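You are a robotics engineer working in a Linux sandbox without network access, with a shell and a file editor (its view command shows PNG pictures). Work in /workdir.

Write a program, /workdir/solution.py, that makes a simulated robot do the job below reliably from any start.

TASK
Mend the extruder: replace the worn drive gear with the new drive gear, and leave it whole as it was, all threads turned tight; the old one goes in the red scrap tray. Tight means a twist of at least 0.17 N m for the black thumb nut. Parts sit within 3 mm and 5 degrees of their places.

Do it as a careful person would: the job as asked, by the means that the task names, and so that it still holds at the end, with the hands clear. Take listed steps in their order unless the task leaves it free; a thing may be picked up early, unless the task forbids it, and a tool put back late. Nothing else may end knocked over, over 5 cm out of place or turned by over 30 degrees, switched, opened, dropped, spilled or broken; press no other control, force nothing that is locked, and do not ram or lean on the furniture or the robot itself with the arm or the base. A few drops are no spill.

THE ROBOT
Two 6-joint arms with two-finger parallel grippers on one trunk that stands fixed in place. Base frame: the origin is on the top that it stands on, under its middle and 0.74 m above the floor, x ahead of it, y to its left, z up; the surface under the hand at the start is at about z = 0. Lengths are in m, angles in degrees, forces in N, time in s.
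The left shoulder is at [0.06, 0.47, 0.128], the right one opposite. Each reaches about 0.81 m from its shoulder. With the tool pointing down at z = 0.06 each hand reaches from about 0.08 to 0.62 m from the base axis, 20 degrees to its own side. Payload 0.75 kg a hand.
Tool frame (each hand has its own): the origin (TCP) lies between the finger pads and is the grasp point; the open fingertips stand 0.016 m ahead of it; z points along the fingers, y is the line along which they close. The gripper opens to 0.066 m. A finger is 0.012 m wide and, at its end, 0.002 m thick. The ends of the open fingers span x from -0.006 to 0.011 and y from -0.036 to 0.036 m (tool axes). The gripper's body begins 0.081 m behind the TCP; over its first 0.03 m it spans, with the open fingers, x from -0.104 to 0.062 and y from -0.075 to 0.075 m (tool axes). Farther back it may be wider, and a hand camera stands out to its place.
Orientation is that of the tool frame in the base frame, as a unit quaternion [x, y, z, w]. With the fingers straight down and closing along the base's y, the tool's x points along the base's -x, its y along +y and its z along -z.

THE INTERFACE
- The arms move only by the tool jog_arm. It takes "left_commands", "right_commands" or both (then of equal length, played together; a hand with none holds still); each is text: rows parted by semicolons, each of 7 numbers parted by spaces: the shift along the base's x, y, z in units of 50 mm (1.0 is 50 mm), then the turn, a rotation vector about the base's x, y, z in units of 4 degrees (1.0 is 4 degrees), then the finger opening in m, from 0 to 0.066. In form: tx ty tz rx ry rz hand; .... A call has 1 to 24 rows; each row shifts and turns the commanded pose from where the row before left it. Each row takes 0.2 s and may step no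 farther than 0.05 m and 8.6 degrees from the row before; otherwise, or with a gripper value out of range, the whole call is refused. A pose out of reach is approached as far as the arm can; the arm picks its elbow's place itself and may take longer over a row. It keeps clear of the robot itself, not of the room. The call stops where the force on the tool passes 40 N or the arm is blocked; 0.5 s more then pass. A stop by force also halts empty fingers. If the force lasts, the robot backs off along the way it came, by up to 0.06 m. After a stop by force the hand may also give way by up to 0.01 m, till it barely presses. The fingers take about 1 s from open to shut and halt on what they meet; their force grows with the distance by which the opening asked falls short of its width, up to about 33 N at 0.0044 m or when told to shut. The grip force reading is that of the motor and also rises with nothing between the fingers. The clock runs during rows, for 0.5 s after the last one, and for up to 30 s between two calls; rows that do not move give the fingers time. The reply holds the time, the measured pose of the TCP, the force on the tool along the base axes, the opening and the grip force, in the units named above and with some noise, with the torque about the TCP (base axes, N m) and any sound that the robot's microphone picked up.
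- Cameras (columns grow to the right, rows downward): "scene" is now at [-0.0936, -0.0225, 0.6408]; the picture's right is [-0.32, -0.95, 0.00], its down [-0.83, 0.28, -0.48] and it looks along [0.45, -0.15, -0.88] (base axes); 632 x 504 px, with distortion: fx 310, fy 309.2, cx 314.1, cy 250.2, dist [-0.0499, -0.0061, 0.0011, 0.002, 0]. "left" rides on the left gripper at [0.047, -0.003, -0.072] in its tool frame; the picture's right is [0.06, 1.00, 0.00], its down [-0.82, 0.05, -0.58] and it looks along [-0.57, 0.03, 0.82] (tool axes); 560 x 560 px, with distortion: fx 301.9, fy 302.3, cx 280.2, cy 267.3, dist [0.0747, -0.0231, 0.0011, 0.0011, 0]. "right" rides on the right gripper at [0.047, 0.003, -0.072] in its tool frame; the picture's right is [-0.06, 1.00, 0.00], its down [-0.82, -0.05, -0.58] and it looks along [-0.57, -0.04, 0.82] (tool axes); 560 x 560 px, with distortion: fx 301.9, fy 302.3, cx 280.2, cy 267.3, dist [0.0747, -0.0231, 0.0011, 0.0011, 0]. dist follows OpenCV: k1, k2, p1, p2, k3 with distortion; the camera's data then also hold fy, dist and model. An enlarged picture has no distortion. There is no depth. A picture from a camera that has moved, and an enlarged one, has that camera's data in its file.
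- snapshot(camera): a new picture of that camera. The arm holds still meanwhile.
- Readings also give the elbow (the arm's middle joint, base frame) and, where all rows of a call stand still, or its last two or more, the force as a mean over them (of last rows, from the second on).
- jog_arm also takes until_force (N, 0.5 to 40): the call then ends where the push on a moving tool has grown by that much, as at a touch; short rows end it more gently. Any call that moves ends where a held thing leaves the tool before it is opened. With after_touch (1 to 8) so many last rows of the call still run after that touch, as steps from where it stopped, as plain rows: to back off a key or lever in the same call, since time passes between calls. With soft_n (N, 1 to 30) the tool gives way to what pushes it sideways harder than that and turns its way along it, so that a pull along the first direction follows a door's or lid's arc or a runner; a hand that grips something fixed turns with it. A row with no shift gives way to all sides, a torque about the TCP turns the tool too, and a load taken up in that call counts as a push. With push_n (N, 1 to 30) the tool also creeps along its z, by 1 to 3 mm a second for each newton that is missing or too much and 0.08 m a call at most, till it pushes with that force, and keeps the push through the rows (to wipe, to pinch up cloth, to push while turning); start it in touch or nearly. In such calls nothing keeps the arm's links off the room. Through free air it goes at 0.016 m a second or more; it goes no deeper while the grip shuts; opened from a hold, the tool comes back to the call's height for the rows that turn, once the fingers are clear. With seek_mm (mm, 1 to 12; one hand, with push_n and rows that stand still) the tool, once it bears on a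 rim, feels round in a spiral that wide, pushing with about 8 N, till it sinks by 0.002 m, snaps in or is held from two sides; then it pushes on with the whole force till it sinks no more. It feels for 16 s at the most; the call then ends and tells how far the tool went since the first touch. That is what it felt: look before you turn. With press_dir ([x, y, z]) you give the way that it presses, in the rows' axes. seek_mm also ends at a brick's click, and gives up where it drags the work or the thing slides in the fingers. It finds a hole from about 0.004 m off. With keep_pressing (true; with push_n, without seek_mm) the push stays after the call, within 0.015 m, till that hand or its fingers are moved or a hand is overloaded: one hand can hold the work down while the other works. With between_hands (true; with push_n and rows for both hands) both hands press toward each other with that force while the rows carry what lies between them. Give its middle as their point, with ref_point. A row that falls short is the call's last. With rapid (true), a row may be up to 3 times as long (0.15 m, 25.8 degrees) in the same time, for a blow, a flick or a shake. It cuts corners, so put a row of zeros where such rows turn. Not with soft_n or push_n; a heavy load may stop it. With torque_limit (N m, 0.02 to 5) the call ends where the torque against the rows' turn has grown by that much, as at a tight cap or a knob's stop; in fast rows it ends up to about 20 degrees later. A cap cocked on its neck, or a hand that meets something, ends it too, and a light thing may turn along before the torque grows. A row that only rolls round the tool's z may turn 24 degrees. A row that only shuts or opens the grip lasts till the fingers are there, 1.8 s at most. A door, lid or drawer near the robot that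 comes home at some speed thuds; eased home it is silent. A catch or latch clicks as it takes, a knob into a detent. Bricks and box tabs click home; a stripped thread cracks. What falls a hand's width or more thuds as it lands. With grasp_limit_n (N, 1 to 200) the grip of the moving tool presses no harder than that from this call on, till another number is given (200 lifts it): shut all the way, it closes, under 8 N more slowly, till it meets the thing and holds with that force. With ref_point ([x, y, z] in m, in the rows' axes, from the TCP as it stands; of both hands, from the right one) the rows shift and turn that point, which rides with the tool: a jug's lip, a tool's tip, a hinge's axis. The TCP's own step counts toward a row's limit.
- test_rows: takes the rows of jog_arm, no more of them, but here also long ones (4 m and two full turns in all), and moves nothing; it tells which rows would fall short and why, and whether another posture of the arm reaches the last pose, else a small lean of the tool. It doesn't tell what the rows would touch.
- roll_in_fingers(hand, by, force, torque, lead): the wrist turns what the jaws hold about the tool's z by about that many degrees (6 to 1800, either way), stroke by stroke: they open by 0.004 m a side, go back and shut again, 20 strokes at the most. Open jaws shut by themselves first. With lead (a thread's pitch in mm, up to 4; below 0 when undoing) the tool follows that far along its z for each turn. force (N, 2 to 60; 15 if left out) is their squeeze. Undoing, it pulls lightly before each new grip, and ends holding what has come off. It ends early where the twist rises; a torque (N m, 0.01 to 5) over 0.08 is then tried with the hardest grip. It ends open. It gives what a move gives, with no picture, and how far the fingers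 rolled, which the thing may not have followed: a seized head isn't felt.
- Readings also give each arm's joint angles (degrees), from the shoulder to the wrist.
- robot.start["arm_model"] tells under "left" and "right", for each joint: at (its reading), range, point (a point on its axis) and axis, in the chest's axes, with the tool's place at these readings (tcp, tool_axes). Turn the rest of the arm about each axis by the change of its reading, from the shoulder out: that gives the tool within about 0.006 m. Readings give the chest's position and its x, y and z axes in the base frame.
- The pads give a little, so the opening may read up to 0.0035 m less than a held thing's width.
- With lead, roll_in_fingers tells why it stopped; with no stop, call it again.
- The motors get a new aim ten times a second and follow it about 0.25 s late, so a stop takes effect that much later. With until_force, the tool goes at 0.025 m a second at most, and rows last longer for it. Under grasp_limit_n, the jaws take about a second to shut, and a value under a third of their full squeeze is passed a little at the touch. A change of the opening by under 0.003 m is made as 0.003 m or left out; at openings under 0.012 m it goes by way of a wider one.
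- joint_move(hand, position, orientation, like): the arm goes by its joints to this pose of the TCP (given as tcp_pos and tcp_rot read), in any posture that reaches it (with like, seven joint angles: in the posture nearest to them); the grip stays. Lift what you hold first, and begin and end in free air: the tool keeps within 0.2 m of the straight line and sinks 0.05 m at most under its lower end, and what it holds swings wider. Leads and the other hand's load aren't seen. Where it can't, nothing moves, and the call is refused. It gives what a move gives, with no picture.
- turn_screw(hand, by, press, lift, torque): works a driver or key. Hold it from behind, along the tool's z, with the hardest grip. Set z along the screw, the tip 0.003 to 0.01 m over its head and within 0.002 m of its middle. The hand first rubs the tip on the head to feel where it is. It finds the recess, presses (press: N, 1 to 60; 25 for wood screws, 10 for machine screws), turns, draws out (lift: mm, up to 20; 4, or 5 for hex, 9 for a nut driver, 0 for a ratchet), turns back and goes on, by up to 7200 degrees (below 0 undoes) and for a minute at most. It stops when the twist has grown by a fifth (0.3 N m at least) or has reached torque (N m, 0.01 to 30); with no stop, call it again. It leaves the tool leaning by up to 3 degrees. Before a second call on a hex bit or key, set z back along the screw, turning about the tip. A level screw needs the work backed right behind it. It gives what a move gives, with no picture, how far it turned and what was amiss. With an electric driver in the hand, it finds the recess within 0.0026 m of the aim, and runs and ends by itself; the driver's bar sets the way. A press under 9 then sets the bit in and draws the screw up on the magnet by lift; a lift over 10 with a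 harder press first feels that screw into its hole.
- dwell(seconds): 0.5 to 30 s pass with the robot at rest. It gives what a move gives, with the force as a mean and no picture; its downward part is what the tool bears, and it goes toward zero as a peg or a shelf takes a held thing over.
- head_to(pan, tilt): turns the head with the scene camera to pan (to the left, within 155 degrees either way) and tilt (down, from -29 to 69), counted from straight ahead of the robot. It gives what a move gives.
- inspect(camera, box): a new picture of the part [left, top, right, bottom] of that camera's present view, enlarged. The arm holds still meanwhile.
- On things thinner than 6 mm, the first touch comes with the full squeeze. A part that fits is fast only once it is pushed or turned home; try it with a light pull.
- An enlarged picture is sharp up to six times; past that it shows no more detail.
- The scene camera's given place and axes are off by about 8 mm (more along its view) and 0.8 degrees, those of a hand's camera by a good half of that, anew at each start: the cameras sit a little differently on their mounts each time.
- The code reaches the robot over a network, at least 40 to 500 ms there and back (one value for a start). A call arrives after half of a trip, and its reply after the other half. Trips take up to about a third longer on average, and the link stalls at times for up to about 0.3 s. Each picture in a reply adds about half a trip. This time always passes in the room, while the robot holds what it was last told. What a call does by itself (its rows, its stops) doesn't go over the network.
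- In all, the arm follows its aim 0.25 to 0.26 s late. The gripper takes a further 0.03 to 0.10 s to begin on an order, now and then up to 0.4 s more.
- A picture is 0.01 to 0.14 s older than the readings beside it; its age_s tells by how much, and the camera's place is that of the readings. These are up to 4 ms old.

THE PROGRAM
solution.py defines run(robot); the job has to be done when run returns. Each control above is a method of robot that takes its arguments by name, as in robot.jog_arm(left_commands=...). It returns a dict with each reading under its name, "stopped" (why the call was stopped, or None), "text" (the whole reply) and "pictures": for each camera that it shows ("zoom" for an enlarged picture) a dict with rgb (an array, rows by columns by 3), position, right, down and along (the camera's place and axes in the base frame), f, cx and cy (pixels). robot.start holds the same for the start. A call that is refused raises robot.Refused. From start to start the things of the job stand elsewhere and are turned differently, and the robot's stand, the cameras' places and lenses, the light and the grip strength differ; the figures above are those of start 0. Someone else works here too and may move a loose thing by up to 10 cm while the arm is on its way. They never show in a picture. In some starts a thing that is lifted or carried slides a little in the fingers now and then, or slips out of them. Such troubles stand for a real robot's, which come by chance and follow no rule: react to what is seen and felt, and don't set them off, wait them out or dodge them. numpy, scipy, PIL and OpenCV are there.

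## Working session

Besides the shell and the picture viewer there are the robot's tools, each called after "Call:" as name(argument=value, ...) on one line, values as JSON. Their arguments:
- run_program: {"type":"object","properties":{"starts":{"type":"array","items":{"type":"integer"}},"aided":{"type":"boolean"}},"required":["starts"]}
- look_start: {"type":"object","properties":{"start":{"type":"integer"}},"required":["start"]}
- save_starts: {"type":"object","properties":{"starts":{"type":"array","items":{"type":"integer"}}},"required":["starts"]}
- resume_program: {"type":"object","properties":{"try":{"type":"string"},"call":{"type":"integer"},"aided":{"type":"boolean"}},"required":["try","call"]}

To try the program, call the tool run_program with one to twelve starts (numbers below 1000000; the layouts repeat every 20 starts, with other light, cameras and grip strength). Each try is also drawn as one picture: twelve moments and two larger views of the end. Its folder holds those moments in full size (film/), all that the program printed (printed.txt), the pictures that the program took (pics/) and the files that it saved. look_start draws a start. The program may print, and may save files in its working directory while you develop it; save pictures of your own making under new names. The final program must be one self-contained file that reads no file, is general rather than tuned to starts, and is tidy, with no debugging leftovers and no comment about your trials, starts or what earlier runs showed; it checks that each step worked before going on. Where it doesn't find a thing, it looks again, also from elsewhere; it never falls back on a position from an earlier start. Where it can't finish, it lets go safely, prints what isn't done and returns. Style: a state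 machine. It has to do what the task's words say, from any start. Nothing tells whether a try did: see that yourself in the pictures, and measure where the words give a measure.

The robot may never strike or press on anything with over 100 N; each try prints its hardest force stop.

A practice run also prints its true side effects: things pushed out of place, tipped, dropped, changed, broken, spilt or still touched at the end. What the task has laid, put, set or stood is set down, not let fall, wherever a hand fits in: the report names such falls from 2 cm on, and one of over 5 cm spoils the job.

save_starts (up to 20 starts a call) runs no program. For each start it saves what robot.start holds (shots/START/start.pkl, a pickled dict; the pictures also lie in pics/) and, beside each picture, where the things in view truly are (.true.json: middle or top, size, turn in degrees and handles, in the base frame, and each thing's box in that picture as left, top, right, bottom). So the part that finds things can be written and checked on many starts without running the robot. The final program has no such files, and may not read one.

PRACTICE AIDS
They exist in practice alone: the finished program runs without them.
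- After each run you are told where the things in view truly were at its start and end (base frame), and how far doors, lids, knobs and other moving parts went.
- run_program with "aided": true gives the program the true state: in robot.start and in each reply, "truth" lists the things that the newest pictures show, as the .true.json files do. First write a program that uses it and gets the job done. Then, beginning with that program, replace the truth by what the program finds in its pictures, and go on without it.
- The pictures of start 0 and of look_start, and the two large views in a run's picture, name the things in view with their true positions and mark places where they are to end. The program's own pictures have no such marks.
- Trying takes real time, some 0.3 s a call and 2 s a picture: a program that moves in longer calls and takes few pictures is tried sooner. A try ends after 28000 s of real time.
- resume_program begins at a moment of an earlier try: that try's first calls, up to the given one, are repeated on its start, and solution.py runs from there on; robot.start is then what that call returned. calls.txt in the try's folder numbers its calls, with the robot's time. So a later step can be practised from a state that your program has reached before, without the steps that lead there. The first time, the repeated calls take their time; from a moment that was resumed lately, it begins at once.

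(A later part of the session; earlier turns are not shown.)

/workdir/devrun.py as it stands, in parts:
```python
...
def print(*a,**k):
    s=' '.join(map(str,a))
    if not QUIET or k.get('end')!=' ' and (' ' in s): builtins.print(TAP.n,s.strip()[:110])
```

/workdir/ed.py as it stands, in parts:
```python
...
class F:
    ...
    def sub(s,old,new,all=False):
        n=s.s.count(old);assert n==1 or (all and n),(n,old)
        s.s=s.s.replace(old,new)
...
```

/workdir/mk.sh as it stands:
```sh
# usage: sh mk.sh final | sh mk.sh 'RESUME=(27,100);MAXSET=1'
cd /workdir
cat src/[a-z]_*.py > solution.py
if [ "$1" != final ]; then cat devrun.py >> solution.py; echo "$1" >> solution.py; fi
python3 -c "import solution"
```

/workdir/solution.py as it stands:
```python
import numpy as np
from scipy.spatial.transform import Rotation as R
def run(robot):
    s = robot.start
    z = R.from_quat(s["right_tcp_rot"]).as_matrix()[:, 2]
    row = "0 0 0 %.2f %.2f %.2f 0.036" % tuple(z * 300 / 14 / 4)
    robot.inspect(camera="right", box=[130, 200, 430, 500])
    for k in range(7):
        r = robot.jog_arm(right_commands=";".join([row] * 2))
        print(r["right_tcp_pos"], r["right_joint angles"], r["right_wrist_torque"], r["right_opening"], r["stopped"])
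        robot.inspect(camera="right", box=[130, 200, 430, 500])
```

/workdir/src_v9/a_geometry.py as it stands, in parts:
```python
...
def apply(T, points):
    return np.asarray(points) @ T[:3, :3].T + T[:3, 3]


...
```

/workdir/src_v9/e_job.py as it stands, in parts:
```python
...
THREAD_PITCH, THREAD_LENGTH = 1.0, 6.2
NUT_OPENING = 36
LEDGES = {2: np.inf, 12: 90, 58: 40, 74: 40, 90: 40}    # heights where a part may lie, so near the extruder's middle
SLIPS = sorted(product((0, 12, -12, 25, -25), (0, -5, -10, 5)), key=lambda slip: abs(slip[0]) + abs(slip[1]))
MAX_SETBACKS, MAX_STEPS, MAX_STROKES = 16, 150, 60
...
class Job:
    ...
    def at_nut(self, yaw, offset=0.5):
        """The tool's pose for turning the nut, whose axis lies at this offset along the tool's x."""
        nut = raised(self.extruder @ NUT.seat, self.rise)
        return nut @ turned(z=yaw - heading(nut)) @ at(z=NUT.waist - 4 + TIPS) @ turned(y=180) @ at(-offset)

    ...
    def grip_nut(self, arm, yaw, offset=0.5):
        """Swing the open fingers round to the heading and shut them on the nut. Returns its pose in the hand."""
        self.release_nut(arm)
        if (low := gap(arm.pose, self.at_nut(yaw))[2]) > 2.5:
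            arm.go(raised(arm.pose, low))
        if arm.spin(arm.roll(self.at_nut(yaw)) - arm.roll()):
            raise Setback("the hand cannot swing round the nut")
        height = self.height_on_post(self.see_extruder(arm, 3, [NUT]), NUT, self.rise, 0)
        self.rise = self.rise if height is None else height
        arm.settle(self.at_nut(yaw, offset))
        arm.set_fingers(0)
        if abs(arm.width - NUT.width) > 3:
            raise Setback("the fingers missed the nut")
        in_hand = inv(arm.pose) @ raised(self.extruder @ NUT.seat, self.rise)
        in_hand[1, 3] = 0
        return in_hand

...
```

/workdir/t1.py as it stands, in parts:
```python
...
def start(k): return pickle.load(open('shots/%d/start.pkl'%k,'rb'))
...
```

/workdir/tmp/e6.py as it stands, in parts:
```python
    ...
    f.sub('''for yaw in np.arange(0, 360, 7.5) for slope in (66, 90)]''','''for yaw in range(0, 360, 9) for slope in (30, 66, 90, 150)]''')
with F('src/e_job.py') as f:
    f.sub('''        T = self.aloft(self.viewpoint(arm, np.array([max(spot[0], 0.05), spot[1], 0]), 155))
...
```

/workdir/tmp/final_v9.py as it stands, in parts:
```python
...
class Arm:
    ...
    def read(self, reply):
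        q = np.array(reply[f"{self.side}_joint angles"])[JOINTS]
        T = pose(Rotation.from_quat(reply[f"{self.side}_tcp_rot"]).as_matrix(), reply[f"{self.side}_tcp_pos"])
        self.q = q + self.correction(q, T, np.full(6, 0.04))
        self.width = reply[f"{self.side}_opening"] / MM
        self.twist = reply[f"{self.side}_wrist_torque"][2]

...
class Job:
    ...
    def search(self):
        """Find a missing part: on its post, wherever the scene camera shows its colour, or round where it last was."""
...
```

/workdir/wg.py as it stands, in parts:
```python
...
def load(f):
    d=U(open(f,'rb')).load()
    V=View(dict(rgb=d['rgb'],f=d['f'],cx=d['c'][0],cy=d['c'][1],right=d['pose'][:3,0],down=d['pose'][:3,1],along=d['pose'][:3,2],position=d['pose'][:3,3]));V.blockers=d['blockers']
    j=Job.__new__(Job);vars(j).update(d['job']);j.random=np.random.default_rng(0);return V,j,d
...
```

View /workdir/tmp/m.png

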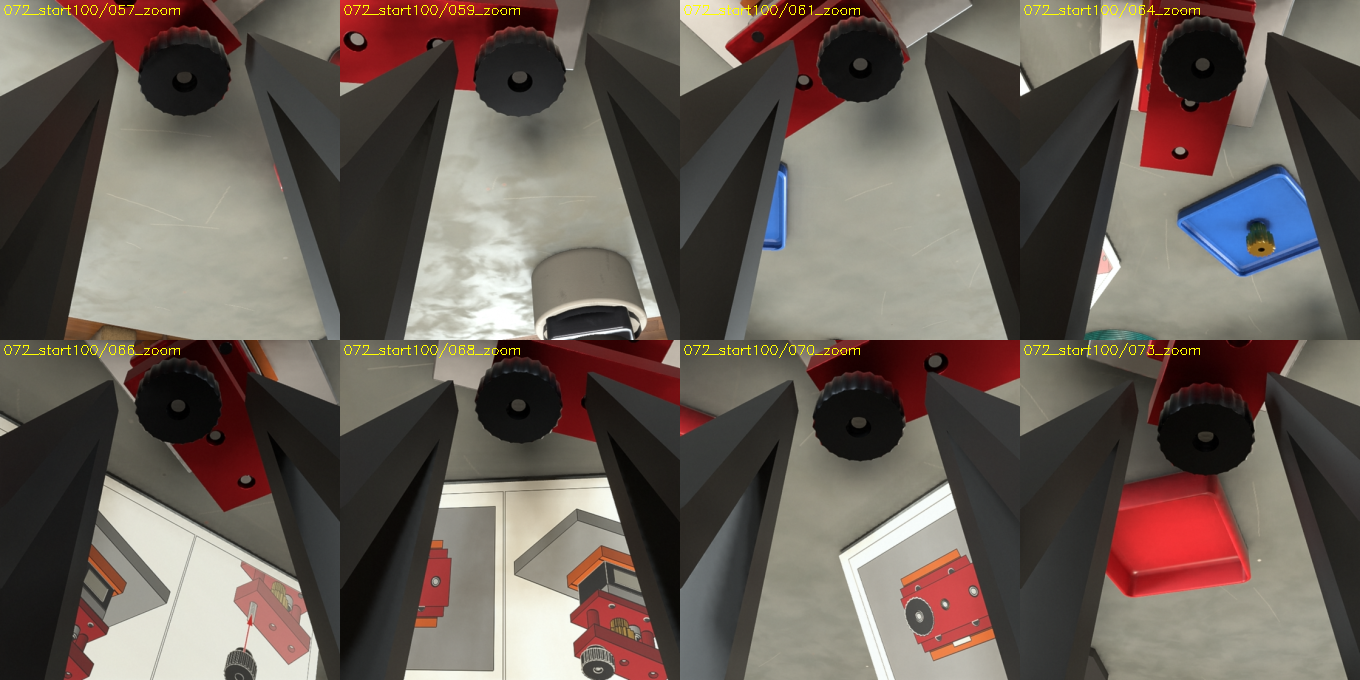

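```bash
cd /workdir; cp tmp/final_v9.py solution.py; sed -n 1,14p runs/068_start100/texts.txt | cut -c1-200; cat > tmp/sw.py <<'E'
import re,glob,numpy as np,ast
np.set_printoptions(precision=1,suppress=True,linewidth=170)
out=[]
for f in sorted(glob.glob('runs/0[4-6]*/texts.txt')):
    blocks=re.split(r'\n(?=#\d+ )',open(f).read());prev=None
    for b in blocks:
        h=b.split('\n')[0]
        cur={}
        for s in('left','right'):
            m=re.search(s+r'_tcp_pos: (\[.*?\])',b);j=re.search(s+r'_joint angles: (\[.*?\])',b)
            if m and j: cur[s]=(np.array(eval(m[1]))*1e3,np.array(eval(j[1])))
        m=re.search(r"'(left|right)_commands': '([^']*)'",h)
        if m and prev and m[1] in prev and m[1] in cur:
            rows=np.array([r.split() for r in m[2].split(';')],float)
            if not rows[:,:3].any() and abs(rows[:,5].sum())*4>60:
                s=m[1];out.append((f,h.split()[0],s,rows[0,6],rows[:,5].sum()*4,cur[s][0]-prev[s][0],(cur[s][1]-prev[s][1])[[0,1,3,4,5]],prev[s][0]))
        prev=cur or prev
op=[o for o in out if o[3]>0.01]
d=np.array([o[5] for o in op]);print(len(op),len({o[0] for o in op}))
print('lateral',np.percentile(np.hypot(d[:,0],d[:,1]),[50,90,99,99.9,100]),'dz',np.percentile(d[:,2],[0,0.1,1,10,50,90,99,100]))
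for o in sorted(op,key=lambda o:-max(np.hypot(*o[5][:2]),-o[5][2]))[:14]: print(o[0][5:-10],o[1],o[2],round(o[4]),o[5],o[6],o[7])
E
python3 tmp/sw.py
```

```text
#1 jog_arm {'left_commands': '-0.0620 0.1040 0.3180 -0.2500 -0.2400 0.0300 0.0660;-0.1300 0.5320 -0.2060 -0.0100 -0.0200 -0.0100 0.0660;-0.1300 0.5340 -0.2040 -0.0100 -0.0100 0.0000 0.0660;-0.1300 0.5
t: 3.5
left_tcp_pos: [0.2793, 0.3409, 0.2102]
left_tcp_rot: [0.001, 1.0, -0.004, 0.005]
left_wrist_force: [3.8, -3.2, 1.3]
left_mean force: [5.29, -4.08, 2.68]
left_wrist_torque: [-0.05, -0.12, 0.01]
left_opening: 0.066
left_grasp_force: 0.1
left_joint angles: [30.4, -20.1, 0.0, 114.0, 0.1, 85.5, 30.2]
left_elbow: [0.0189, 0.494, 0.4301]
right_tcp_pos: [0.3205, -0.1508, 0.2596]
right_tcp_rot: [0.0, 1.0, -0.004, -0.002]
right_wrist_force: [-2.1, -2.7, -3.5]
1401 77
lateral [1.1 2.  2.9 3.2 3.2] dz [-7.6 -7.4 -5.8 -2.9 -0.2  1.6  4.4  8.7]
043_start12 #419 left 189 [ 1.3  1.3 -7.6] [ 1.1 -0.1  1.4 -2.8 -2. ] [153.1  51.5 118.5]
040_start8 #338 right 149 [ 0.4 -0.9 -7.5] [ 0.7  0.3  1.2 -1.9 -1.3] [297.5 -82.5 116.7]
043_start12 #410 left 189 [ 0.5  0.5 -7.2] [ 1.2  0.   1.3 -2.6 -1.9] [153.8  51.  121.7]
043_start12 #400 left 188 [ 0.8  0.5 -6.9] [ 1.2 -0.1  1.4 -2.9 -2. ] [153.1  50.  119. ]
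043_start12 #427 left 189 [ 1.2  0.7 -6.6] [ 1.   0.   1.2 -2.5 -1.9] [151.4  52.3 118.6]
043_start12 #444 left 189 [ 1.3  0.7 -6.6] [ 1.1 -0.1  1.2 -2.7 -1.7] [148.7  56.9 117.6]
046_start24 #568 left 298 [-0.5  1.4 -6.5] [ 0.2  0.   1.2 -0.4 -1. ] [279.9   6.5 117.2]
044_start12 #455 left 190 [ 0.7  0.9 -6.4] [ 1.1 -0.1  1.2 -2.7 -1.8] [149.4  54.2 117.2]
044_start12 #410 left 188 [ 0.3  0.2 -6.3] [ 1.1 -0.1  1.1 -2.5 -1.8] [152.3  51.2 119.5]
044_start12 #401 left 260 [-0.6 -0.2 -6.3] [ 0.5 -0.6  2.1 -1.  -2.9] [153.3  51.6 117.9]
044_start12 #429 left 189 [ 1.2  0.6 -6. ] [ 1.1 -0.2  1.1 -2.8 -1.9] [149.   54.1 116.5]
059_start53 #83 right -299 [ 0.9 -1.8 -5.9] [ 0.   0.   1.1 -0.2 -1. ] [324.5 -19.6 115.2]
043_start12 #493 left 183 [ 0.5  1.2 -5.9] [ 1.2 -0.1  1.  -2.8 -1.5] [139.8  70.7 114. ]
044_start12 #446 left 189 [ 1.1  1.2 -5.9] [ 1.  -0.1  1.  -2.6 -1.6] [148.2  55.2 115.6]
```

```bash
cd /workdir; cat > tmp/exp_swing.py <<'E'
import numpy as np
from scipy.spatial.transform import Rotation as R
def run(robot):
    z = R.from_quat([0.961, 0.275, 0.017, 0.024]).as_matrix()[:, 2]
    z = R.from_rotvec(np.array([-0.874, 0.485, 0]) * -PITCH, degrees=True).apply(z)
    row = "0 0 0 %.2f %.2f %.2f 0.036" % tuple(z * 299 / 14 / 4)
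    r = robot.jog_arm(right_commands=";".join([row] * ROWS + ["0 0 0 0 0 0 0.036"] * 2), **OPT)
    print(row, r["right_tcp_pos"], r["right_joint angles"], r["right_wrist_torque"], r["right_opening"], r["stopped"])
E
(cat tmp/exp_swing.py; echo 'PITCH=1.2;ROWS=14;OPT={}') > solution.py
```

```text
(no output)
```

Call:
resume_program(try="066_start100", call=40)

```text
start 100: the program ran to its end; ended at 94 s after 1 calls; force stops 0; side effects: none; picture: runs/073_start100/film.png
truly, at the start (base frame, m): extruder middle [0.32, 0.005, 0.051], turned -112.0 degrees; new drive gear middle [0.305, 0.196, 0.016], turned -65.0 degrees; extruder cover middle [0.32, 0.005, 0.084], turned -112.0 degrees; black thumb nut middle [0.311, -0.017, 0.096], turned -112.0 degrees; scrap top [0.274, -0.19, 0.004], turned -75.0 degrees; red scrap tray middle [0.274, -0.19, 0.013], turned -75.0 degrees; blue parts tray middle [0.305, 0.196, 0.006], turned -65.0 degrees; extruder leaflet middle [0.529, 0.02, 0.133], turned -91.0 degrees; teal refill coil middle [0.5, 0.42, 0.018], turned -172.0 degrees
truly, at the end (base frame, m): extruder middle [0.32, 0.005, 0.051], turned -112.0 degrees; new drive gear middle [0.305, 0.196, 0.016], turned -65.0 degrees; extruder cover middle [0.32, 0.005, 0.084], turned -112.0 degrees; black thumb nut middle [0.311, -0.017, 0.097], turned 110.0 degrees; scrap top [0.274, -0.19, 0.004], turned -75.0 degrees; red scrap tray middle [0.274, -0.19, 0.013], turned -75.0 degrees; extruder leaflet middle [0.529, 0.02, 0.133], turned -91.0 degrees; blue parts tray middle [0.305, 0.196, 0.006], turned -65.0 degrees; teal refill coil middle [0.5, 0.42, 0.018], turned -172.0 degrees
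0 0 0 0.30 -0.10 -5.33 0.036 [0.3116, -0.015, 0.1114] [62.2, 36.1, 0.0, 58.6, -3.1, 86.5, 149.5] [0.33, -0.04, 0.03] 0.0366 None
```

```bash
cd /workdir; (cat tmp/exp_swing.py; echo 'PITCH=2.6;ROWS=14;OPT={}') > solution.py
```

```text
(no output)
```

Call:
resume_program(try="066_start100", call=40)

```text
start 100: the program ran to its end; ended at 94 s after 1 calls; force stops 0; side effects: ex nut is still touched; picture: runs/074_start100/film.png
truly, at the start (base frame, m): extruder middle [0.32, 0.005, 0.051], turned -112.0 degrees; new drive gear middle [0.305, 0.196, 0.016], turned -65.0 degrees; extruder cover middle [0.32, 0.005, 0.084], turned -112.0 degrees; black thumb nut middle [0.311, -0.017, 0.096], turned -112.0 degrees; scrap top [0.274, -0.19, 0.004], turned -75.0 degrees; red scrap tray middle [0.274, -0.19, 0.013], turned -75.0 degrees; blue parts tray middle [0.305, 0.196, 0.006], turned -65.0 degrees; extruder leaflet middle [0.529, 0.02, 0.133], turned -91.0 degrees; teal refill coil middle [0.5, 0.42, 0.018], turned -172.0 degrees
truly, at the end (base frame, m): extruder middle [0.328, 0.002, 0.057], turned -111.0 degrees; new drive gear middle [0.305, 0.196, 0.016], turned -65.0 degrees; extruder cover middle [0.333, -0.001, 0.09], turned -111.0 degrees; black thumb nut middle [0.326, -0.023, 0.103], turned 109.0 degrees; worn drive gear middle [0.33, 0.001, 0.074], turned -111.0 degrees; scrap top [0.274, -0.19, 0.004], turned -75.0 degrees; red scrap tray middle [0.274, -0.19, 0.013], turned -75.0 degrees; extruder leaflet middle [0.529, 0.02, 0.133], turned -91.0 degrees; blue parts tray middle [0.305, 0.196, 0.006], turned -65.0 degrees; teal refill coil middle [0.5, 0.42, 0.018], turned -172.0 degrees
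0 0 0 0.36 0.02 -5.33 0.036 [0.298, -0.0065, 0.1135] [64.0, 34.9, 0.0, 60.2, -3.2, 84.4, 149.5] [-0.15, 0.34, 0.21] 0.036 None
```

```bash
cd /workdir; (cat tmp/exp_swing.py; echo 'PITCH=0;ROWS=14;OPT={}') > solution.py
```

```text
(no output)
```

Call:
resume_program(try="066_start100", call=40)

```text
start 100: the program ran to its end; ended at 94 s after 1 calls; force stops 0; side effects: none; picture: runs/075_start100/film.png
truly, at the start (base frame, m): extruder middle [0.32, 0.005, 0.051], turned -112.0 degrees; new drive gear middle [0.305, 0.196, 0.016], turned -65.0 degrees; extruder cover middle [0.32, 0.005, 0.084], turned -112.0 degrees; black thumb nut middle [0.311, -0.017, 0.096], turned -112.0 degrees; scrap top [0.274, -0.19, 0.004], turned -75.0 degrees; red scrap tray middle [0.274, -0.19, 0.013], turned -75.0 degrees; blue parts tray middle [0.305, 0.196, 0.006], turned -65.0 degrees; extruder leaflet middle [0.529, 0.02, 0.133], turned -91.0 degrees; teal refill coil middle [0.5, 0.42, 0.018], turned -172.0 degrees
truly, at the end (base frame, m): extruder middle [0.32, 0.005, 0.051], turned -112.0 degrees; new drive gear middle [0.305, 0.196, 0.016], turned -65.0 degrees; extruder cover middle [0.32, 0.005, 0.084], turned -112.0 degrees; black thumb nut middle [0.311, -0.017, 0.097], turned 110.0 degrees; scrap top [0.274, -0.19, 0.004], turned -75.0 degrees; red scrap tray middle [0.274, -0.19, 0.013], turned -75.0 degrees; extruder leaflet middle [0.529, 0.02, 0.133], turned -91.0 degrees; blue parts tray middle [0.305, 0.196, 0.006], turned -65.0 degrees; teal refill coil middle [0.5, 0.42, 0.018], turned -172.0 degrees
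0 0 0 0.24 -0.20 -5.33 0.036 [0.3117, -0.0146, 0.1029] [61.8, 37.6, 0.0, 57.5, -2.0, 87.3, 148.6] [0.13, -0.19, 0.04] 0.0363 None
```

```bash
cd /workdir; cp tmp/final_v9.py solution.py; md5sum solution.py
```

```text
04e729c7ef5be8e713b714c7d9f98921  solution.py
```

```bash
cd /workdir; cat > tmp/sw2.py <<'E'
import re,glob,sys,numpy as np
from scipy.spatial.transform import Rotation as R
np.set_printoptions(precision=1,suppress=True,linewidth=200)
res=[]
for f in sorted(glob.glob(sys.argv[1])):
    blocks=re.split(r'\n(?=#\d+ )',open(f).read());prev=None;L=[]
    for b in blocks:
        h=b.split('\n')[0];cur={}
        for s in('left','right'):
            m=re.search(s+r'_tcp_rot: (\[.*?\])',b)
            if m: cur[s]=R.from_quat(eval(m[1])).as_matrix()[:,2]
        m=re.search(r"'(left|right)_commands': '([^']*)'",h)
        if m and prev and m[1] in prev and m[1] in cur and 'stopped in' not in b:
            rows=np.array([r.split() for r in m[2].split(';')],float);a=rows[:,5].sum()*4
            if not rows[:,:3].any() and abs(a)>120 and rows[0,6]>0.01:
                d=cur[m[1]]-prev[m[1]];e=np.degrees((d[0]+1j*d[1])/(np.exp(1j*np.radians(a))-1)).real if 0 else (d[0]+1j*d[1])/(np.exp(1j*np.radians(a))-1)*57.3
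                L.append((int(h.split()[0][1:]),e))
        prev=cur or prev
    if len(L)>8:
        n=np.array([l[0] for l in L]);e=np.array([l[1] for l in L]);k=np.argmax(np.diff(n))+1
        res.append((f[5:-10],abs(e[:k].mean()),abs(e[k:].mean()),np.abs(e)))
a=np.array([r[1:3] for r in res]);print(len(res),'undo',np.percentile(a[:,0],[50,90,100]).round(2).tolist(),'tighten',np.percentile(a[:,1],[50,90,100]).round(2).tolist())
for r in sorted(res,key=lambda r:-max(r[1:3]))[:8]: print(r[0],'%.2f %.2f'%r[1:3],r[3][:24])
E
python3 tmp/sw2.py 'runs/0[56]*/texts.txt'; python3 - <<'E'
import pickle,numpy as np,glob
from scipy.spatial.transform import Rotation as R
o=[]
for f in sorted(glob.glob('/workdir/shots/*/start.pkl')):
    s=pickle.load(open(f,'rb'))
    o+=[np.degrees(np.arccos(-R.from_quat(s[a+'_tcp_rot']).as_matrix()[2,2])) for a in('left','right')]
print(np.sort(o).round(2))
E
```

```text
40 undo [0.23, 0.38, 0.6] tighten [0.26, 0.45, 0.57]
060_start59 0.60 0.57 [0.6 0.5 0.7 0.7 0.6 0.5 0.5 0.6 0.6 0.6]
064_start99 0.47 0.49 [0.5 0.5 0.6 0.5 0.4 0.5 0.4 0.4 0.5 0.5 0.7 0.5 0.6 0.4 0.4 0.4 0.5 0.4 0.4 0.7]
051_start52 0.37 0.47 [0.4 0.3 0.5 0.5 0.3 0.3 0.4 0.2 0.5 0.4 0.6 0.6 0.4 0.5 0.5 0.5 0.5 0.4 0.5 0.4 0.4 0.5]
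059_start49 0.37 0.45 [0.4 0.3 0.5 0.5 0.4 0.5 0.5 0.5 0.5 0.4 0.5 0.5]
059_start52 0.43 0.45 [0.4 0.4 0.5 0.4 0.3 0.5 0.6 0.3 0.5 0.5 0.4 0.6 0.4 0.5 0.4 0.5 0.5 0.5 0.4 0.5 0.3 0.4]
061_start89 0.37 0.42 [0.4 0.3 0.2 0.5 0.3 0.4 0.4 0.5 0.3 0.3 0.4 0.4 0.4 0.3 0.5 0.5 0.3 0.5 0.4 0.5 0.5 0.4 0.3 0.5]
059_start63 0.42 0.26 [0.9 0.4 0.5 0.6 0.4 0.7 0.8 0.7 0.6 0.2 0.2 0.5 0.3 0.4 0.5 0.4]
064_start94 0.18 0.41 [0.4 0.3 0.4 0.1 0.5 0.1 0.1 0.3 0.4 0.1 0.6 0.5 0.6 0.7 0.8 0.6]
[0.41 0.41 0.49 0.49 0.51 0.57 0.57 0.57 0.57 0.57 0.57 0.57 0.57 0.57
 0.65 0.65 0.65 0.65 0.65 0.65 0.65 0.65 0.67 0.67 0.67 0.67 0.72 0.73
 0.73 0.73 0.73 0.73 0.73 0.77 0.83 0.83 0.83 0.83 0.83 0.83]
```

```bash
cd /workdir; printf 'def run(robot):\n    print(robot.start["right_tcp_pos"], robot.start["right_tcp_rot"], robot.start["right_joint angles"])\n' > solution.py
```

```text
(no output)
```

Call:
resume_program(try="066_start100", call=32)

```text
start 100: the program ran to its end; ended at 76 s after 0 calls; force stops 0; side effects: none; picture: runs/076_start100/film.png
truly, at the start (base frame, m): extruder middle [0.32, 0.005, 0.051], turned -112.0 degrees; new drive gear middle [0.305, 0.196, 0.016], turned -65.0 degrees; extruder cover middle [0.32, 0.005, 0.084], turned -112.0 degrees; black thumb nut middle [0.311, -0.017, 0.096], turned -112.0 degrees; scrap top [0.274, -0.19, 0.004], turned -75.0 degrees; red scrap tray middle [0.274, -0.19, 0.013], turned -75.0 degrees; blue parts tray middle [0.305, 0.196, 0.006], turned -65.0 degrees; extruder leaflet middle [0.529, 0.02, 0.133], turned -91.0 degrees; teal refill coil middle [0.5, 0.42, 0.018], turned -172.0 degrees
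truly, at the end (base frame, m): extruder middle [0.32, 0.005, 0.051], turned -112.0 degrees; new drive gear middle [0.305, 0.196, 0.016], turned -65.0 degrees; extruder cover middle [0.32, 0.005, 0.084], turned -112.0 degrees; black thumb nut middle [0.311, -0.017, 0.096], turned 174.0 degrees; scrap top [0.274, -0.19, 0.004], turned -75.0 degrees; red scrap tray middle [0.274, -0.19, 0.013], turned -75.0 degrees; extruder leaflet middle [0.529, 0.02, 0.133], turned -91.0 degrees; blue parts tray middle [0.305, 0.196, 0.006], turned -65.0 degrees; teal refill coil middle [0.5, 0.42, 0.018], turned -172.0 degrees
[0.3127, -0.0162, 0.1114] [0.96, 0.277, 0.021, 0.03] [62.4, 35.5, 0.0, 59.6, -4.1, 85.6, -149.4]
```

Call:
resume_program(try="066_start100", call=33)

```text
start 100: the program ran to its end; ended at 79 s after 0 calls; force stops 0; side effects: none; picture: runs/077_start100/film.png
truly, at the start (base frame, m): extruder middle [0.32, 0.005, 0.051], turned -112.0 degrees; new drive gear middle [0.305, 0.196, 0.016], turned -65.0 degrees; extruder cover middle [0.32, 0.005, 0.084], turned -112.0 degrees; black thumb nut middle [0.311, -0.017, 0.096], turned -112.0 degrees; scrap top [0.274, -0.19, 0.004], turned -75.0 degrees; red scrap tray middle [0.274, -0.19, 0.013], turned -75.0 degrees; blue parts tray middle [0.305, 0.196, 0.006], turned -65.0 degrees; extruder leaflet middle [0.529, 0.02, 0.133], turned -91.0 degrees; teal refill coil middle [0.5, 0.42, 0.018], turned -172.0 degrees
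truly, at the end (base frame, m): extruder middle [0.32, 0.005, 0.051], turned -112.0 degrees; new drive gear middle [0.305, 0.196, 0.016], turned -65.0 degrees; extruder cover middle [0.32, 0.005, 0.084], turned -112.0 degrees; black thumb nut middle [0.311, -0.017, 0.096], turned 174.0 degrees; scrap top [0.274, -0.19, 0.004], turned -75.0 degrees; red scrap tray middle [0.274, -0.19, 0.013], turned -75.0 degrees; extruder leaflet middle [0.529, 0.02, 0.133], turned -91.0 degrees; blue parts tray middle [0.305, 0.196, 0.006], turned -65.0 degrees; teal refill coil middle [0.5, 0.42, 0.018], turned -172.0 degrees
[0.3124, -0.0166, 0.1078] [0.686, 0.726, 0.005, 0.041] [62.7, 35.5, 0.0, 60.4, -4.7, 84.8, 149.9]
```

Call:
resume_program(try="066_start100", call=37)

```text
start 100: the program ran to its end; ended at 84 s after 0 calls; force stops 0; side effects: ex nut is still touched; picture: runs/078_start100/film.png
truly, at the start (base frame, m): extruder middle [0.32, 0.005, 0.051], turned -112.0 degrees; new drive gear middle [0.305, 0.196, 0.016], turned -65.0 degrees; extruder cover middle [0.32, 0.005, 0.084], turned -112.0 degrees; black thumb nut middle [0.311, -0.017, 0.096], turned -112.0 degrees; scrap top [0.274, -0.19, 0.004], turned -75.0 degrees; red scrap tray middle [0.274, -0.19, 0.013], turned -75.0 degrees; blue parts tray middle [0.305, 0.196, 0.006], turned -65.0 degrees; extruder leaflet middle [0.529, 0.02, 0.133], turned -91.0 degrees; teal refill coil middle [0.5, 0.42, 0.018], turned -172.0 degrees
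truly, at the end (base frame, m): extruder middle [0.32, 0.005, 0.051], turned -112.0 degrees; new drive gear middle [0.305, 0.196, 0.016], turned -65.0 degrees; extruder cover middle [0.32, 0.005, 0.084], turned -112.0 degrees; black thumb nut middle [0.311, -0.017, 0.096], turned 173.0 degrees; scrap top [0.274, -0.19, 0.004], turned -75.0 degrees; red scrap tray middle [0.274, -0.19, 0.013], turned -75.0 degrees; extruder leaflet middle [0.529, 0.02, 0.133], turned -91.0 degrees; blue parts tray middle [0.305, 0.196, 0.006], turned -65.0 degrees; teal refill coil middle [0.5, 0.42, 0.018], turned -172.0 degrees
[0.3124, -0.0162, 0.1091] [0.693, 0.721, 0.006, 0.032] [62.3, 35.1, 0.0, 60.7, -3.7, 84.4, 150.4]
```

```bash
cd /workdir; cp tmp/final_v9.py solution.py; md5sum solution.py; awk '/^#/{n=$1} /^right_joint angles/{k=substr(n,2)+0; if(k>=27&&k<=48) printf "%s %s; ", n, substr($0,21)}' runs/068_start100/texts.txt
```

```text
04e729c7ef5be8e713b714c7d9f98921  solution.py
#27 [62.1, 34.8, 0.0, 61.3, -3.3, 83.6, 150.4]; #28 [62.2, 34.8, 0.0, 61.3, -3.3, 83.7, 150.4]; #29 [62.2, 34.8, 0.0, 61.2, -3.4, 83.7, 150.4]; #30 [62.1, 35.1, 0.0, 60.5, -3.1, 84.6, -149.4]; #31 [62.2, 35.3, 0.0, 60.2, -3.2, 84.9, -149.4]; #32 [62.2, 35.3, 0.0, 59.7, -3.2, 85.5, -149.4]; #33 [62.2, 35.3, 0.0, 60.5, -3.6, 84.6, 150.3]; #35 [62.3, 35.3, 0.0, 60.4, -3.6, 84.6, 150.4]; #36 [62.3, 35.3, 0.0, 60.4, -3.7, 84.7, 150.4]; #37 [62.3, 35.7, 0.0, 59.6, -3.4, 85.5, -149.6]; #38 [62.3, 35.9, 0.0, 59.3, -3.4, 85.8, -149.7]; #39 [62.3, 36.0, 0.0, 58.7, -3.4, 86.4, -149.7]; #40 [62.3, 35.9, 0.0, 59.9, -3.7, 85.3, 149.8]; #42 [62.1, 35.4, 0.0, 60.3, -3.2, 84.8, 150.0]; #43 [62.1, 35.4, 0.0, 60.4, -3.2, 84.7, 150.2]; #44 [62.1, 35.4, 0.0, 60.4, -3.2, 84.7, 150.2]; #45 [62.0, 35.7, 0.0, 59.6, -2.7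, 85.5, -149.3]; #46 [62.0, 35.7, 0.0, 59.6, -2.7, 85.6, -149.3]; #47 [62.0, 35.8, 0.0, 59.2, -2.6, 85.8, -149.1]; #48 [61.9, 35.7, 0.0, 60.0, -2.8, 85.2, 150.0]; 
```

```bash
cd /workdir; (cat tmp/exp_swing.py; echo 'PITCH=2.6;ROWS=14;OPT=dict(torque_limit=0.15)') > solution.py
```

```text
(no output)
```

Call:
resume_program(try="066_start100", call=40)

```text
start 100: the program ran to its end; ended at 95 s after 1 calls; force stops 0; side effects: none; picture: runs/079_start100/film.png
truly, at the start (base frame, m): extruder middle [0.32, 0.005, 0.051], turned -112.0 degrees; new drive gear middle [0.305, 0.196, 0.016], turned -65.0 degrees; extruder cover middle [0.32, 0.005, 0.084], turned -112.0 degrees; black thumb nut middle [0.311, -0.017, 0.096], turned -112.0 degrees; scrap top [0.274, -0.19, 0.004], turned -75.0 degrees; red scrap tray middle [0.274, -0.19, 0.013], turned -75.0 degrees; blue parts tray middle [0.305, 0.196, 0.006], turned -65.0 degrees; extruder leaflet middle [0.529, 0.02, 0.133], turned -91.0 degrees; teal refill coil middle [0.5, 0.42, 0.018], turned -172.0 degrees
truly, at the end (base frame, m): extruder middle [0.32, 0.005, 0.051], turned -112.0 degrees; new drive gear middle [0.305, 0.196, 0.016], turned -65.0 degrees; extruder cover middle [0.32, 0.004, 0.084], turned -112.0 degrees; black thumb nut middle [0.311, -0.017, 0.097], turned 110.0 degrees; scrap top [0.274, -0.19, 0.004], turned -75.0 degrees; red scrap tray middle [0.274, -0.19, 0.013], turned -75.0 degrees; extruder leaflet middle [0.529, 0.02, 0.133], turned -91.0 degrees; blue parts tray middle [0.305, 0.196, 0.006], turned -65.0 degrees; teal refill coil middle [0.5, 0.42, 0.018], turned -172.0 degrees
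0 0 0 0.36 0.02 -5.33 0.036 [0.3108, -0.0148, 0.113] [62.8, 34.9, 0.0, 60.4, -4.3, 84.6, 150.0] [0.24, 0.0, 0.02] 0.0366 None
```

```bash
cd /workdir; (sed 's/^def run(robot):/def run(robot):\n    print(robot.jog_arm(right_commands="0 0 0.16 0 0 0 0.036;0 0 0 0 0 0 0.036")["right_tcp_pos"])/' tmp/exp_swing.py; echo 'PITCH=2.6;ROWS=14;OPT={}') > solution.py
```

```text
(no output)
```

Call:
resume_program(try="066_start100", call=40)

```text
start 100: the program ran to its end; ended at 95 s after 2 calls; force stops 0; side effects: none; picture: runs/080_start100/film.png
truly, at the start (base frame, m): extruder middle [0.32, 0.005, 0.051], turned -112.0 degrees; new drive gear middle [0.305, 0.196, 0.016], turned -65.0 degrees; extruder cover middle [0.32, 0.005, 0.084], turned -112.0 degrees; black thumb nut middle [0.311, -0.017, 0.096], turned -112.0 degrees; scrap top [0.274, -0.19, 0.004], turned -75.0 degrees; red scrap tray middle [0.274, -0.19, 0.013], turned -75.0 degrees; blue parts tray middle [0.305, 0.196, 0.006], turned -65.0 degrees; extruder leaflet middle [0.529, 0.02, 0.133], turned -91.0 degrees; teal refill coil middle [0.5, 0.42, 0.018], turned -172.0 degrees
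truly, at the end (base frame, m): extruder middle [0.32, 0.005, 0.051], turned -112.0 degrees; new drive gear middle [0.305, 0.196, 0.016], turned -65.0 degrees; extruder cover middle [0.32, 0.005, 0.084], turned -112.0 degrees; black thumb nut middle [0.311, -0.017, 0.097], turned 110.0 degrees; scrap top [0.274, -0.19, 0.004], turned -75.0 degrees; red scrap tray middle [0.274, -0.19, 0.013], turned -75.0 degrees; extruder leaflet middle [0.529, 0.02, 0.133], turned -91.0 degrees; blue parts tray middle [0.305, 0.196, 0.006], turned -65.0 degrees; teal refill coil middle [0.5, 0.42, 0.018], turned -172.0 degrees
[0.3122, -0.0158, 0.1121]
0 0 0 0.36 0.02 -5.33 0.036 [0.3131, -0.0153, 0.1219] [62.6, 34.9, 0.0, 58.8, -4.6, 86.2, 150.3] [-0.33, 0.11, -0.02] 0.0366 None
```

```bash
cd /workdir; cp tmp/final_v9.py solution.py; md5sum solution.py
```

```text
04e729c7ef5be8e713b714c7d9f98921  solution.py
```

```bash
cd /workdir; cat > tmp/x.py <<'E'
from ed import F
with F('src/e_job.py') as f:
    f.sub("""NUT_OPENING = 36
""","""NUT_OPENING = 36
SWING_LIFT = 7       # the open fingers swing so much over their grip on the nut, as the soft joints let them dip
""")
    f.sub("""(low := gap(arm.pose, self.at_nut(yaw))[2]) > 2.5:""","""(low := gap(arm.pose, self.at_nut(yaw))[2] + SWING_LIFT) > 2.5:""")
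E
python3 tmp/x.py; diff -r src src_v9; sh mk.sh 'MAXSET=8'
```

```text
diff -r src/e_job.py src_v9/e_job.py
15d14
< SWING_LIFT = 7       # the open fingers swing so much over their grip on the nut, as the soft joints let them dip
858c857
<         if (low := gap(arm.pose, self.at_nut(yaw))[2] + SWING_LIFT) > 2.5:
---
>         if (low := gap(arm.pose, self.at_nut(yaw))[2]) > 2.5:
```

Call:
run_program(starts=[100,102,116,109], aided=true)

```text
start 100: the program ran to its end; ended at 787 s after 425 calls; force stops 0; side effects: none; picture: runs/081_start100/film.png
truly, at the start (base frame, m): extruder middle [0.32, 0.005, 0.051], turned -112.0 degrees; new drive gear middle [0.305, 0.196, 0.016], turned -65.0 degrees; extruder cover middle [0.32, 0.005, 0.084], turned -112.0 degrees; black thumb nut middle [0.311, -0.017, 0.096], turned -112.0 degrees; scrap top [0.274, -0.19, 0.004], turned -75.0 degrees; red scrap tray middle [0.274, -0.19, 0.013], turned -75.0 degrees; blue parts tray middle [0.305, 0.196, 0.006], turned -65.0 degrees; extruder leaflet middle [0.529, 0.02, 0.133], turned -91.0 degrees; teal refill coil middle [0.5, 0.42, 0.018], turned -172.0 degrees
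truly, at the end (base frame, m): extruder middle [0.32, 0.001, 0.051], turned -114.0 degrees; new drive gear middle [0.32, 0.001, 0.068], turned -71.0 degrees; extruder cover middle [0.319, 0.001, 0.084], turned -114.0 degrees; black thumb nut middle [0.31, -0.021, 0.096], turned 12.0 degrees; worn drive gear middle [0.275, -0.19, 0.014], turned -120.0 degrees; scrap top [0.274, -0.19, 0.004], turned -75.0 degrees; red scrap tray middle [0.274, -0.19, 0.013], turned -75.0 degrees; blue parts tray middle [0.306, 0.196, 0.006], turned -65.0 degrees; teal refill coil middle [0.5, 0.42, 0.018], turned -172.0 degrees; extruder leaflet middle [0.529, 0.02, 0.133], turned -91.0 degrees
412 twist on the nut: 0.45 N m
425 the extruder is mended
425 calls 425 pics 79 cpu 57

start 102: the program ran to its end; ended at 686 s after 407 calls; force stops 0; side effects: none; picture: runs/081_start102/film.png
truly, at the start (base frame, m): extruder middle [0.366, -0.007, 0.051], turned -63.0 degrees; new drive gear middle [0.348, 0.145, 0.016], turned -88.0 degrees; extruder cover middle [0.366, -0.007, 0.084], turned -63.0 degrees; black thumb nut middle [0.377, -0.028, 0.096], turned -63.0 degrees; worn drive gear middle [0.366, -0.007, 0.068], turned -63.0 degrees; scrap top [0.319, -0.178, 0.004], turned -84.0 degrees; red scrap tray middle [0.319, -0.178, 0.013], turned -84.0 degrees; blue parts tray middle [0.348, 0.145, 0.006], turned -88.0 degrees; extruder leaflet middle [0.581, -0.024, 0.133], turned -93.0 degrees; teal refill coil middle [0.55, 0.42, 0.018], turned -172.0 degrees
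truly, at the end (base frame, m): extruder middle [0.365, -0.01, 0.051], turned -66.0 degrees; new drive gear middle [0.365, -0.01, 0.068], turned -52.0 degrees; extruder cover middle [0.366, -0.01, 0.084], turned -65.0 degrees; black thumb nut middle [0.375, -0.032, 0.096], turned -180.0 degrees; worn drive gear middle [0.319, -0.177, 0.014], turned -104.0 degrees; scrap top [0.319, -0.178, 0.004], turned -84.0 degrees; red scrap tray middle [0.319, -0.178, 0.013], turned -84.0 degrees; blue parts tray middle [0.348, 0.145, 0.006], turned -88.0 degrees; teal refill coil middle [0.55, 0.42, 0.018], turned -172.0 degrees; extruder leaflet middle [0.581, -0.024, 0.133], turned -93.0 degrees
397 twist on the nut: 0.42 N m
407 the extruder is mended
407 calls 407 pics 80 cpu 46

start 116: the program ran to its end; ended at 735 s after 437 calls; force stops 0; side effects: none; picture: runs/081_start116/film.png
truly, at the start (base frame, m): extruder middle [0.358, -0.068, 0.051], turned -103.0 degrees; new drive gear middle [0.355, 0.182, 0.016], turned -95.0 degrees; extruder cover middle [0.358, -0.067, 0.084], turned -103.0 degrees; black thumb nut middle [0.353, -0.091, 0.096], turned -103.0 degrees; scrap top [0.353, -0.242, 0.004], turned -79.0 degrees; red scrap tray middle [0.353, -0.242, 0.013], turned -79.0 degrees; blue parts tray middle [0.355, 0.182, 0.006], turned -95.0 degrees; extruder leaflet middle [0.561, 0.005, 0.133], turned -88.0 degrees; teal refill coil middle [0.55, 0.37, 0.018], turned -172.0 degrees
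truly, at the end (base frame, m): extruder middle [0.359, -0.07, 0.051], turned -105.0 degrees; new drive gear middle [0.359, -0.07, 0.068], turned -79.0 degrees; extruder cover middle [0.359, -0.07, 0.084], turned -105.0 degrees; black thumb nut middle [0.353, -0.093, 0.096], turned -95.0 degrees; worn drive gear middle [0.356, -0.241, 0.014], turned -136.0 degrees; scrap top [0.354, -0.241, 0.004], turned -79.0 degrees; red scrap tray middle [0.354, -0.241, 0.013], turned -79.0 degrees; blue parts tray middle [0.355, 0.181, 0.006], turned -95.0 degrees; teal refill coil middle [0.55, 0.37, 0.018], turned -172.0 degrees
426 twist on the nut: 0.40 N m
437 the extruder is mended
437 calls 437 pics 83 cpu 66

start 109: the program ran to its end; ended at 1060 s after 695 calls; force stops 0; side effects: none; picture: runs/081_start109/film.png
truly, at the start (base frame, m): extruder middle [0.144, 0.003, 0.051], turned -136.0 degrees; new drive gear middle [0.223, 0.226, 0.016], turned -112.0 degrees; extruder cover middle [0.144, 0.003, 0.084], turned -136.0 degrees; black thumb nut middle [0.127, -0.013, 0.096], turned -136.0 degrees; scrap top [0.229, -0.192, 0.004], turned -90.0 degrees; extruder leaflet middle [0.482, 0.056, 0.133], turned -93.0 degrees; blue parts tray middle [0.223, 0.226, 0.006], turned -112.0 degrees; red scrap tray middle [0.229, -0.192, 0.013], turned -90.0 degrees; teal refill coil middle [0.45, 0.42, 0.018], turned -172.0 degrees
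truly, at the end (base frame, m): extruder middle [0.143, 0.002, 0.051], turned -136.0 degrees; extruder cover middle [0.143, 0.002, 0.084], turned -135.0 degrees; black thumb nut middle [0.125, -0.015, 0.096], turned -117.0 degrees; worn drive gear middle [0.229, -0.192, 0.014], turned -153.0 degrees; scrap top [0.229, -0.192, 0.004], turned -90.0 degrees; blue parts tray middle [0.223, 0.226, 0.006], turned -112.0 degrees; red scrap tray middle [0.229, -0.192, 0.013], turned -90.0 degrees; teal refill coil middle [0.45, 0.42, 0.018], turned -172.0 degrees; extruder leaflet middle [0.482, 0.056, 0.133], turned -93.0 degrees
682 twist on the nut: 0.40 N m
695 the extruder is mended
695 calls 695 pics 109 cpu 63
```

```bash
cd /workdir; sh mk.sh final; md5sum solution.py; R=$(ls -d runs/*_start116 | tail -1 | cut -c6-8); echo $R; cat > tmp/gs.py <<'E'
import re,glob,sys,numpy as np
np.set_printoptions(precision=2,suppress=True,linewidth=200)
def nums(s): return np.array(re.findall(r'-?\d+\.?\d*(?:e-?\d+)?',s),float)
for pat in sys.argv[1:]:
    S=[];G=[];mv=0;N=0
    for f in sorted(glob.glob(pat)):
        L=open(f).read().split('\n');N+=1;mv+=sum('MOVED extruder' in l and 'leaflet' not in l for l in L)
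        for a,b in zip(L,L[1:]):
            if ' grip ' in b and 'settle' in a:
                S.append(nums(a.split('settle')[1]));G.append(nums(b.split('grip')[1])[:5])
    S=np.array(S);G=np.array(G)
    print(pat,N,len(S),'moved',mv,'across',np.percentile(np.hypot(S[:,0],S[:,1]),[50,90,100]),'dz',np.percentile(S[:,2],[0,10,50,90,100]),'nut z in hand',np.percentile(G[:,4],[0,10,50,90,100]))
E
python3 tmp/gs.py 'runs/061_*/log.txt' "runs/${R}_*/log.txt"; python3 - <<E
import re,glob,numpy as np
for f in sorted(glob.glob('runs/${R}_*/texts.txt')):
    B=re.split(r'\n(?=#\d+ )',open(f).read());Z=[]
    for i,b in enumerate(B):
        m=re.search(r"'(left|right)_commands': '([^']*)'",b.split('\n')[0])
        if m:
            r=np.array([x.split() for x in m[2].split(';')],float)
            if not r[:,:3].any() and abs(r[:,5].sum())>15 and r[0,6]>.01:
                z=lambda b:eval(re.search(m[1]+r'_tcp_pos: (\[.*?\])',b)[1])[2]*1e3
                Z.append((z(B[i-1])-z(B[i-2]),z(b)-z(B[i-2])))
    Z=np.array(Z);print(f[5:-10],len(Z),'lift',np.percentile(Z[:,0],[0,50,100]).round(1),'after swing',np.percentile(Z[:,1],[0,50,100]).round(1))
E
```

```text
39f05dfc4f990fa61225aecd52c5ba11  solution.py
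081
runs/061_*/log.txt 12 223 moved 0 across [0.55 0.78 1.6 ] dz [-4.81 -1.48 -0.29  1.07  1.97] nut z in hand [19.51 20.58 21.83 23.14 25.92]
runs/081_*/log.txt 4 94 moved 0 across [0.46 0.76 1.37] dz [-4.22 -1.84 -0.29  0.89  1.92] nut z in hand [19.18 20.18 21.62 23.19 25.61]
081_start100 16 lift [1.1 6.7 9. ] after swing [ 5.3  7.8 14.3]
081_start102 16 lift [ 1.9  7.2 11.4] after swing [ 3.8  7.9 15.6]
081_start109 40 lift [2.3 5.  9.2] after swing [4.5 6.9 9.9]
081_start116 16 lift [1.2 5.1 7.8] after swing [ 3.8  6.3 12.8]
```

```bash
cd /workdir; cat src/[a-z]_*.py | md5sum; md5sum solution.py; rm -rf src_v10; cp -r src src_v10; cp solution.py tmp/final_v10.py; tail -4 solution.py; grep -n -E "open\(|pickle|truth|import " solution.py; awk 'length>120' solution.py | wc -l
```

```text
39f05dfc4f990fa61225aecd52c5ba11  -
39f05dfc4f990fa61225aecd52c5ba11  solution.py


def run(robot):
    Job(robot).run()
9:from dataclasses import dataclass, replace
10:from functools import cached_property, reduce
11:from itertools import product
13:import cv2
14:import numpy as np
15:from numpy.linalg import inv, norm
16:from scipy.ndimage import median_filter
17:from scipy.spatial import ConvexHull
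18:from scipy.spatial.transform import Rotation
0
```

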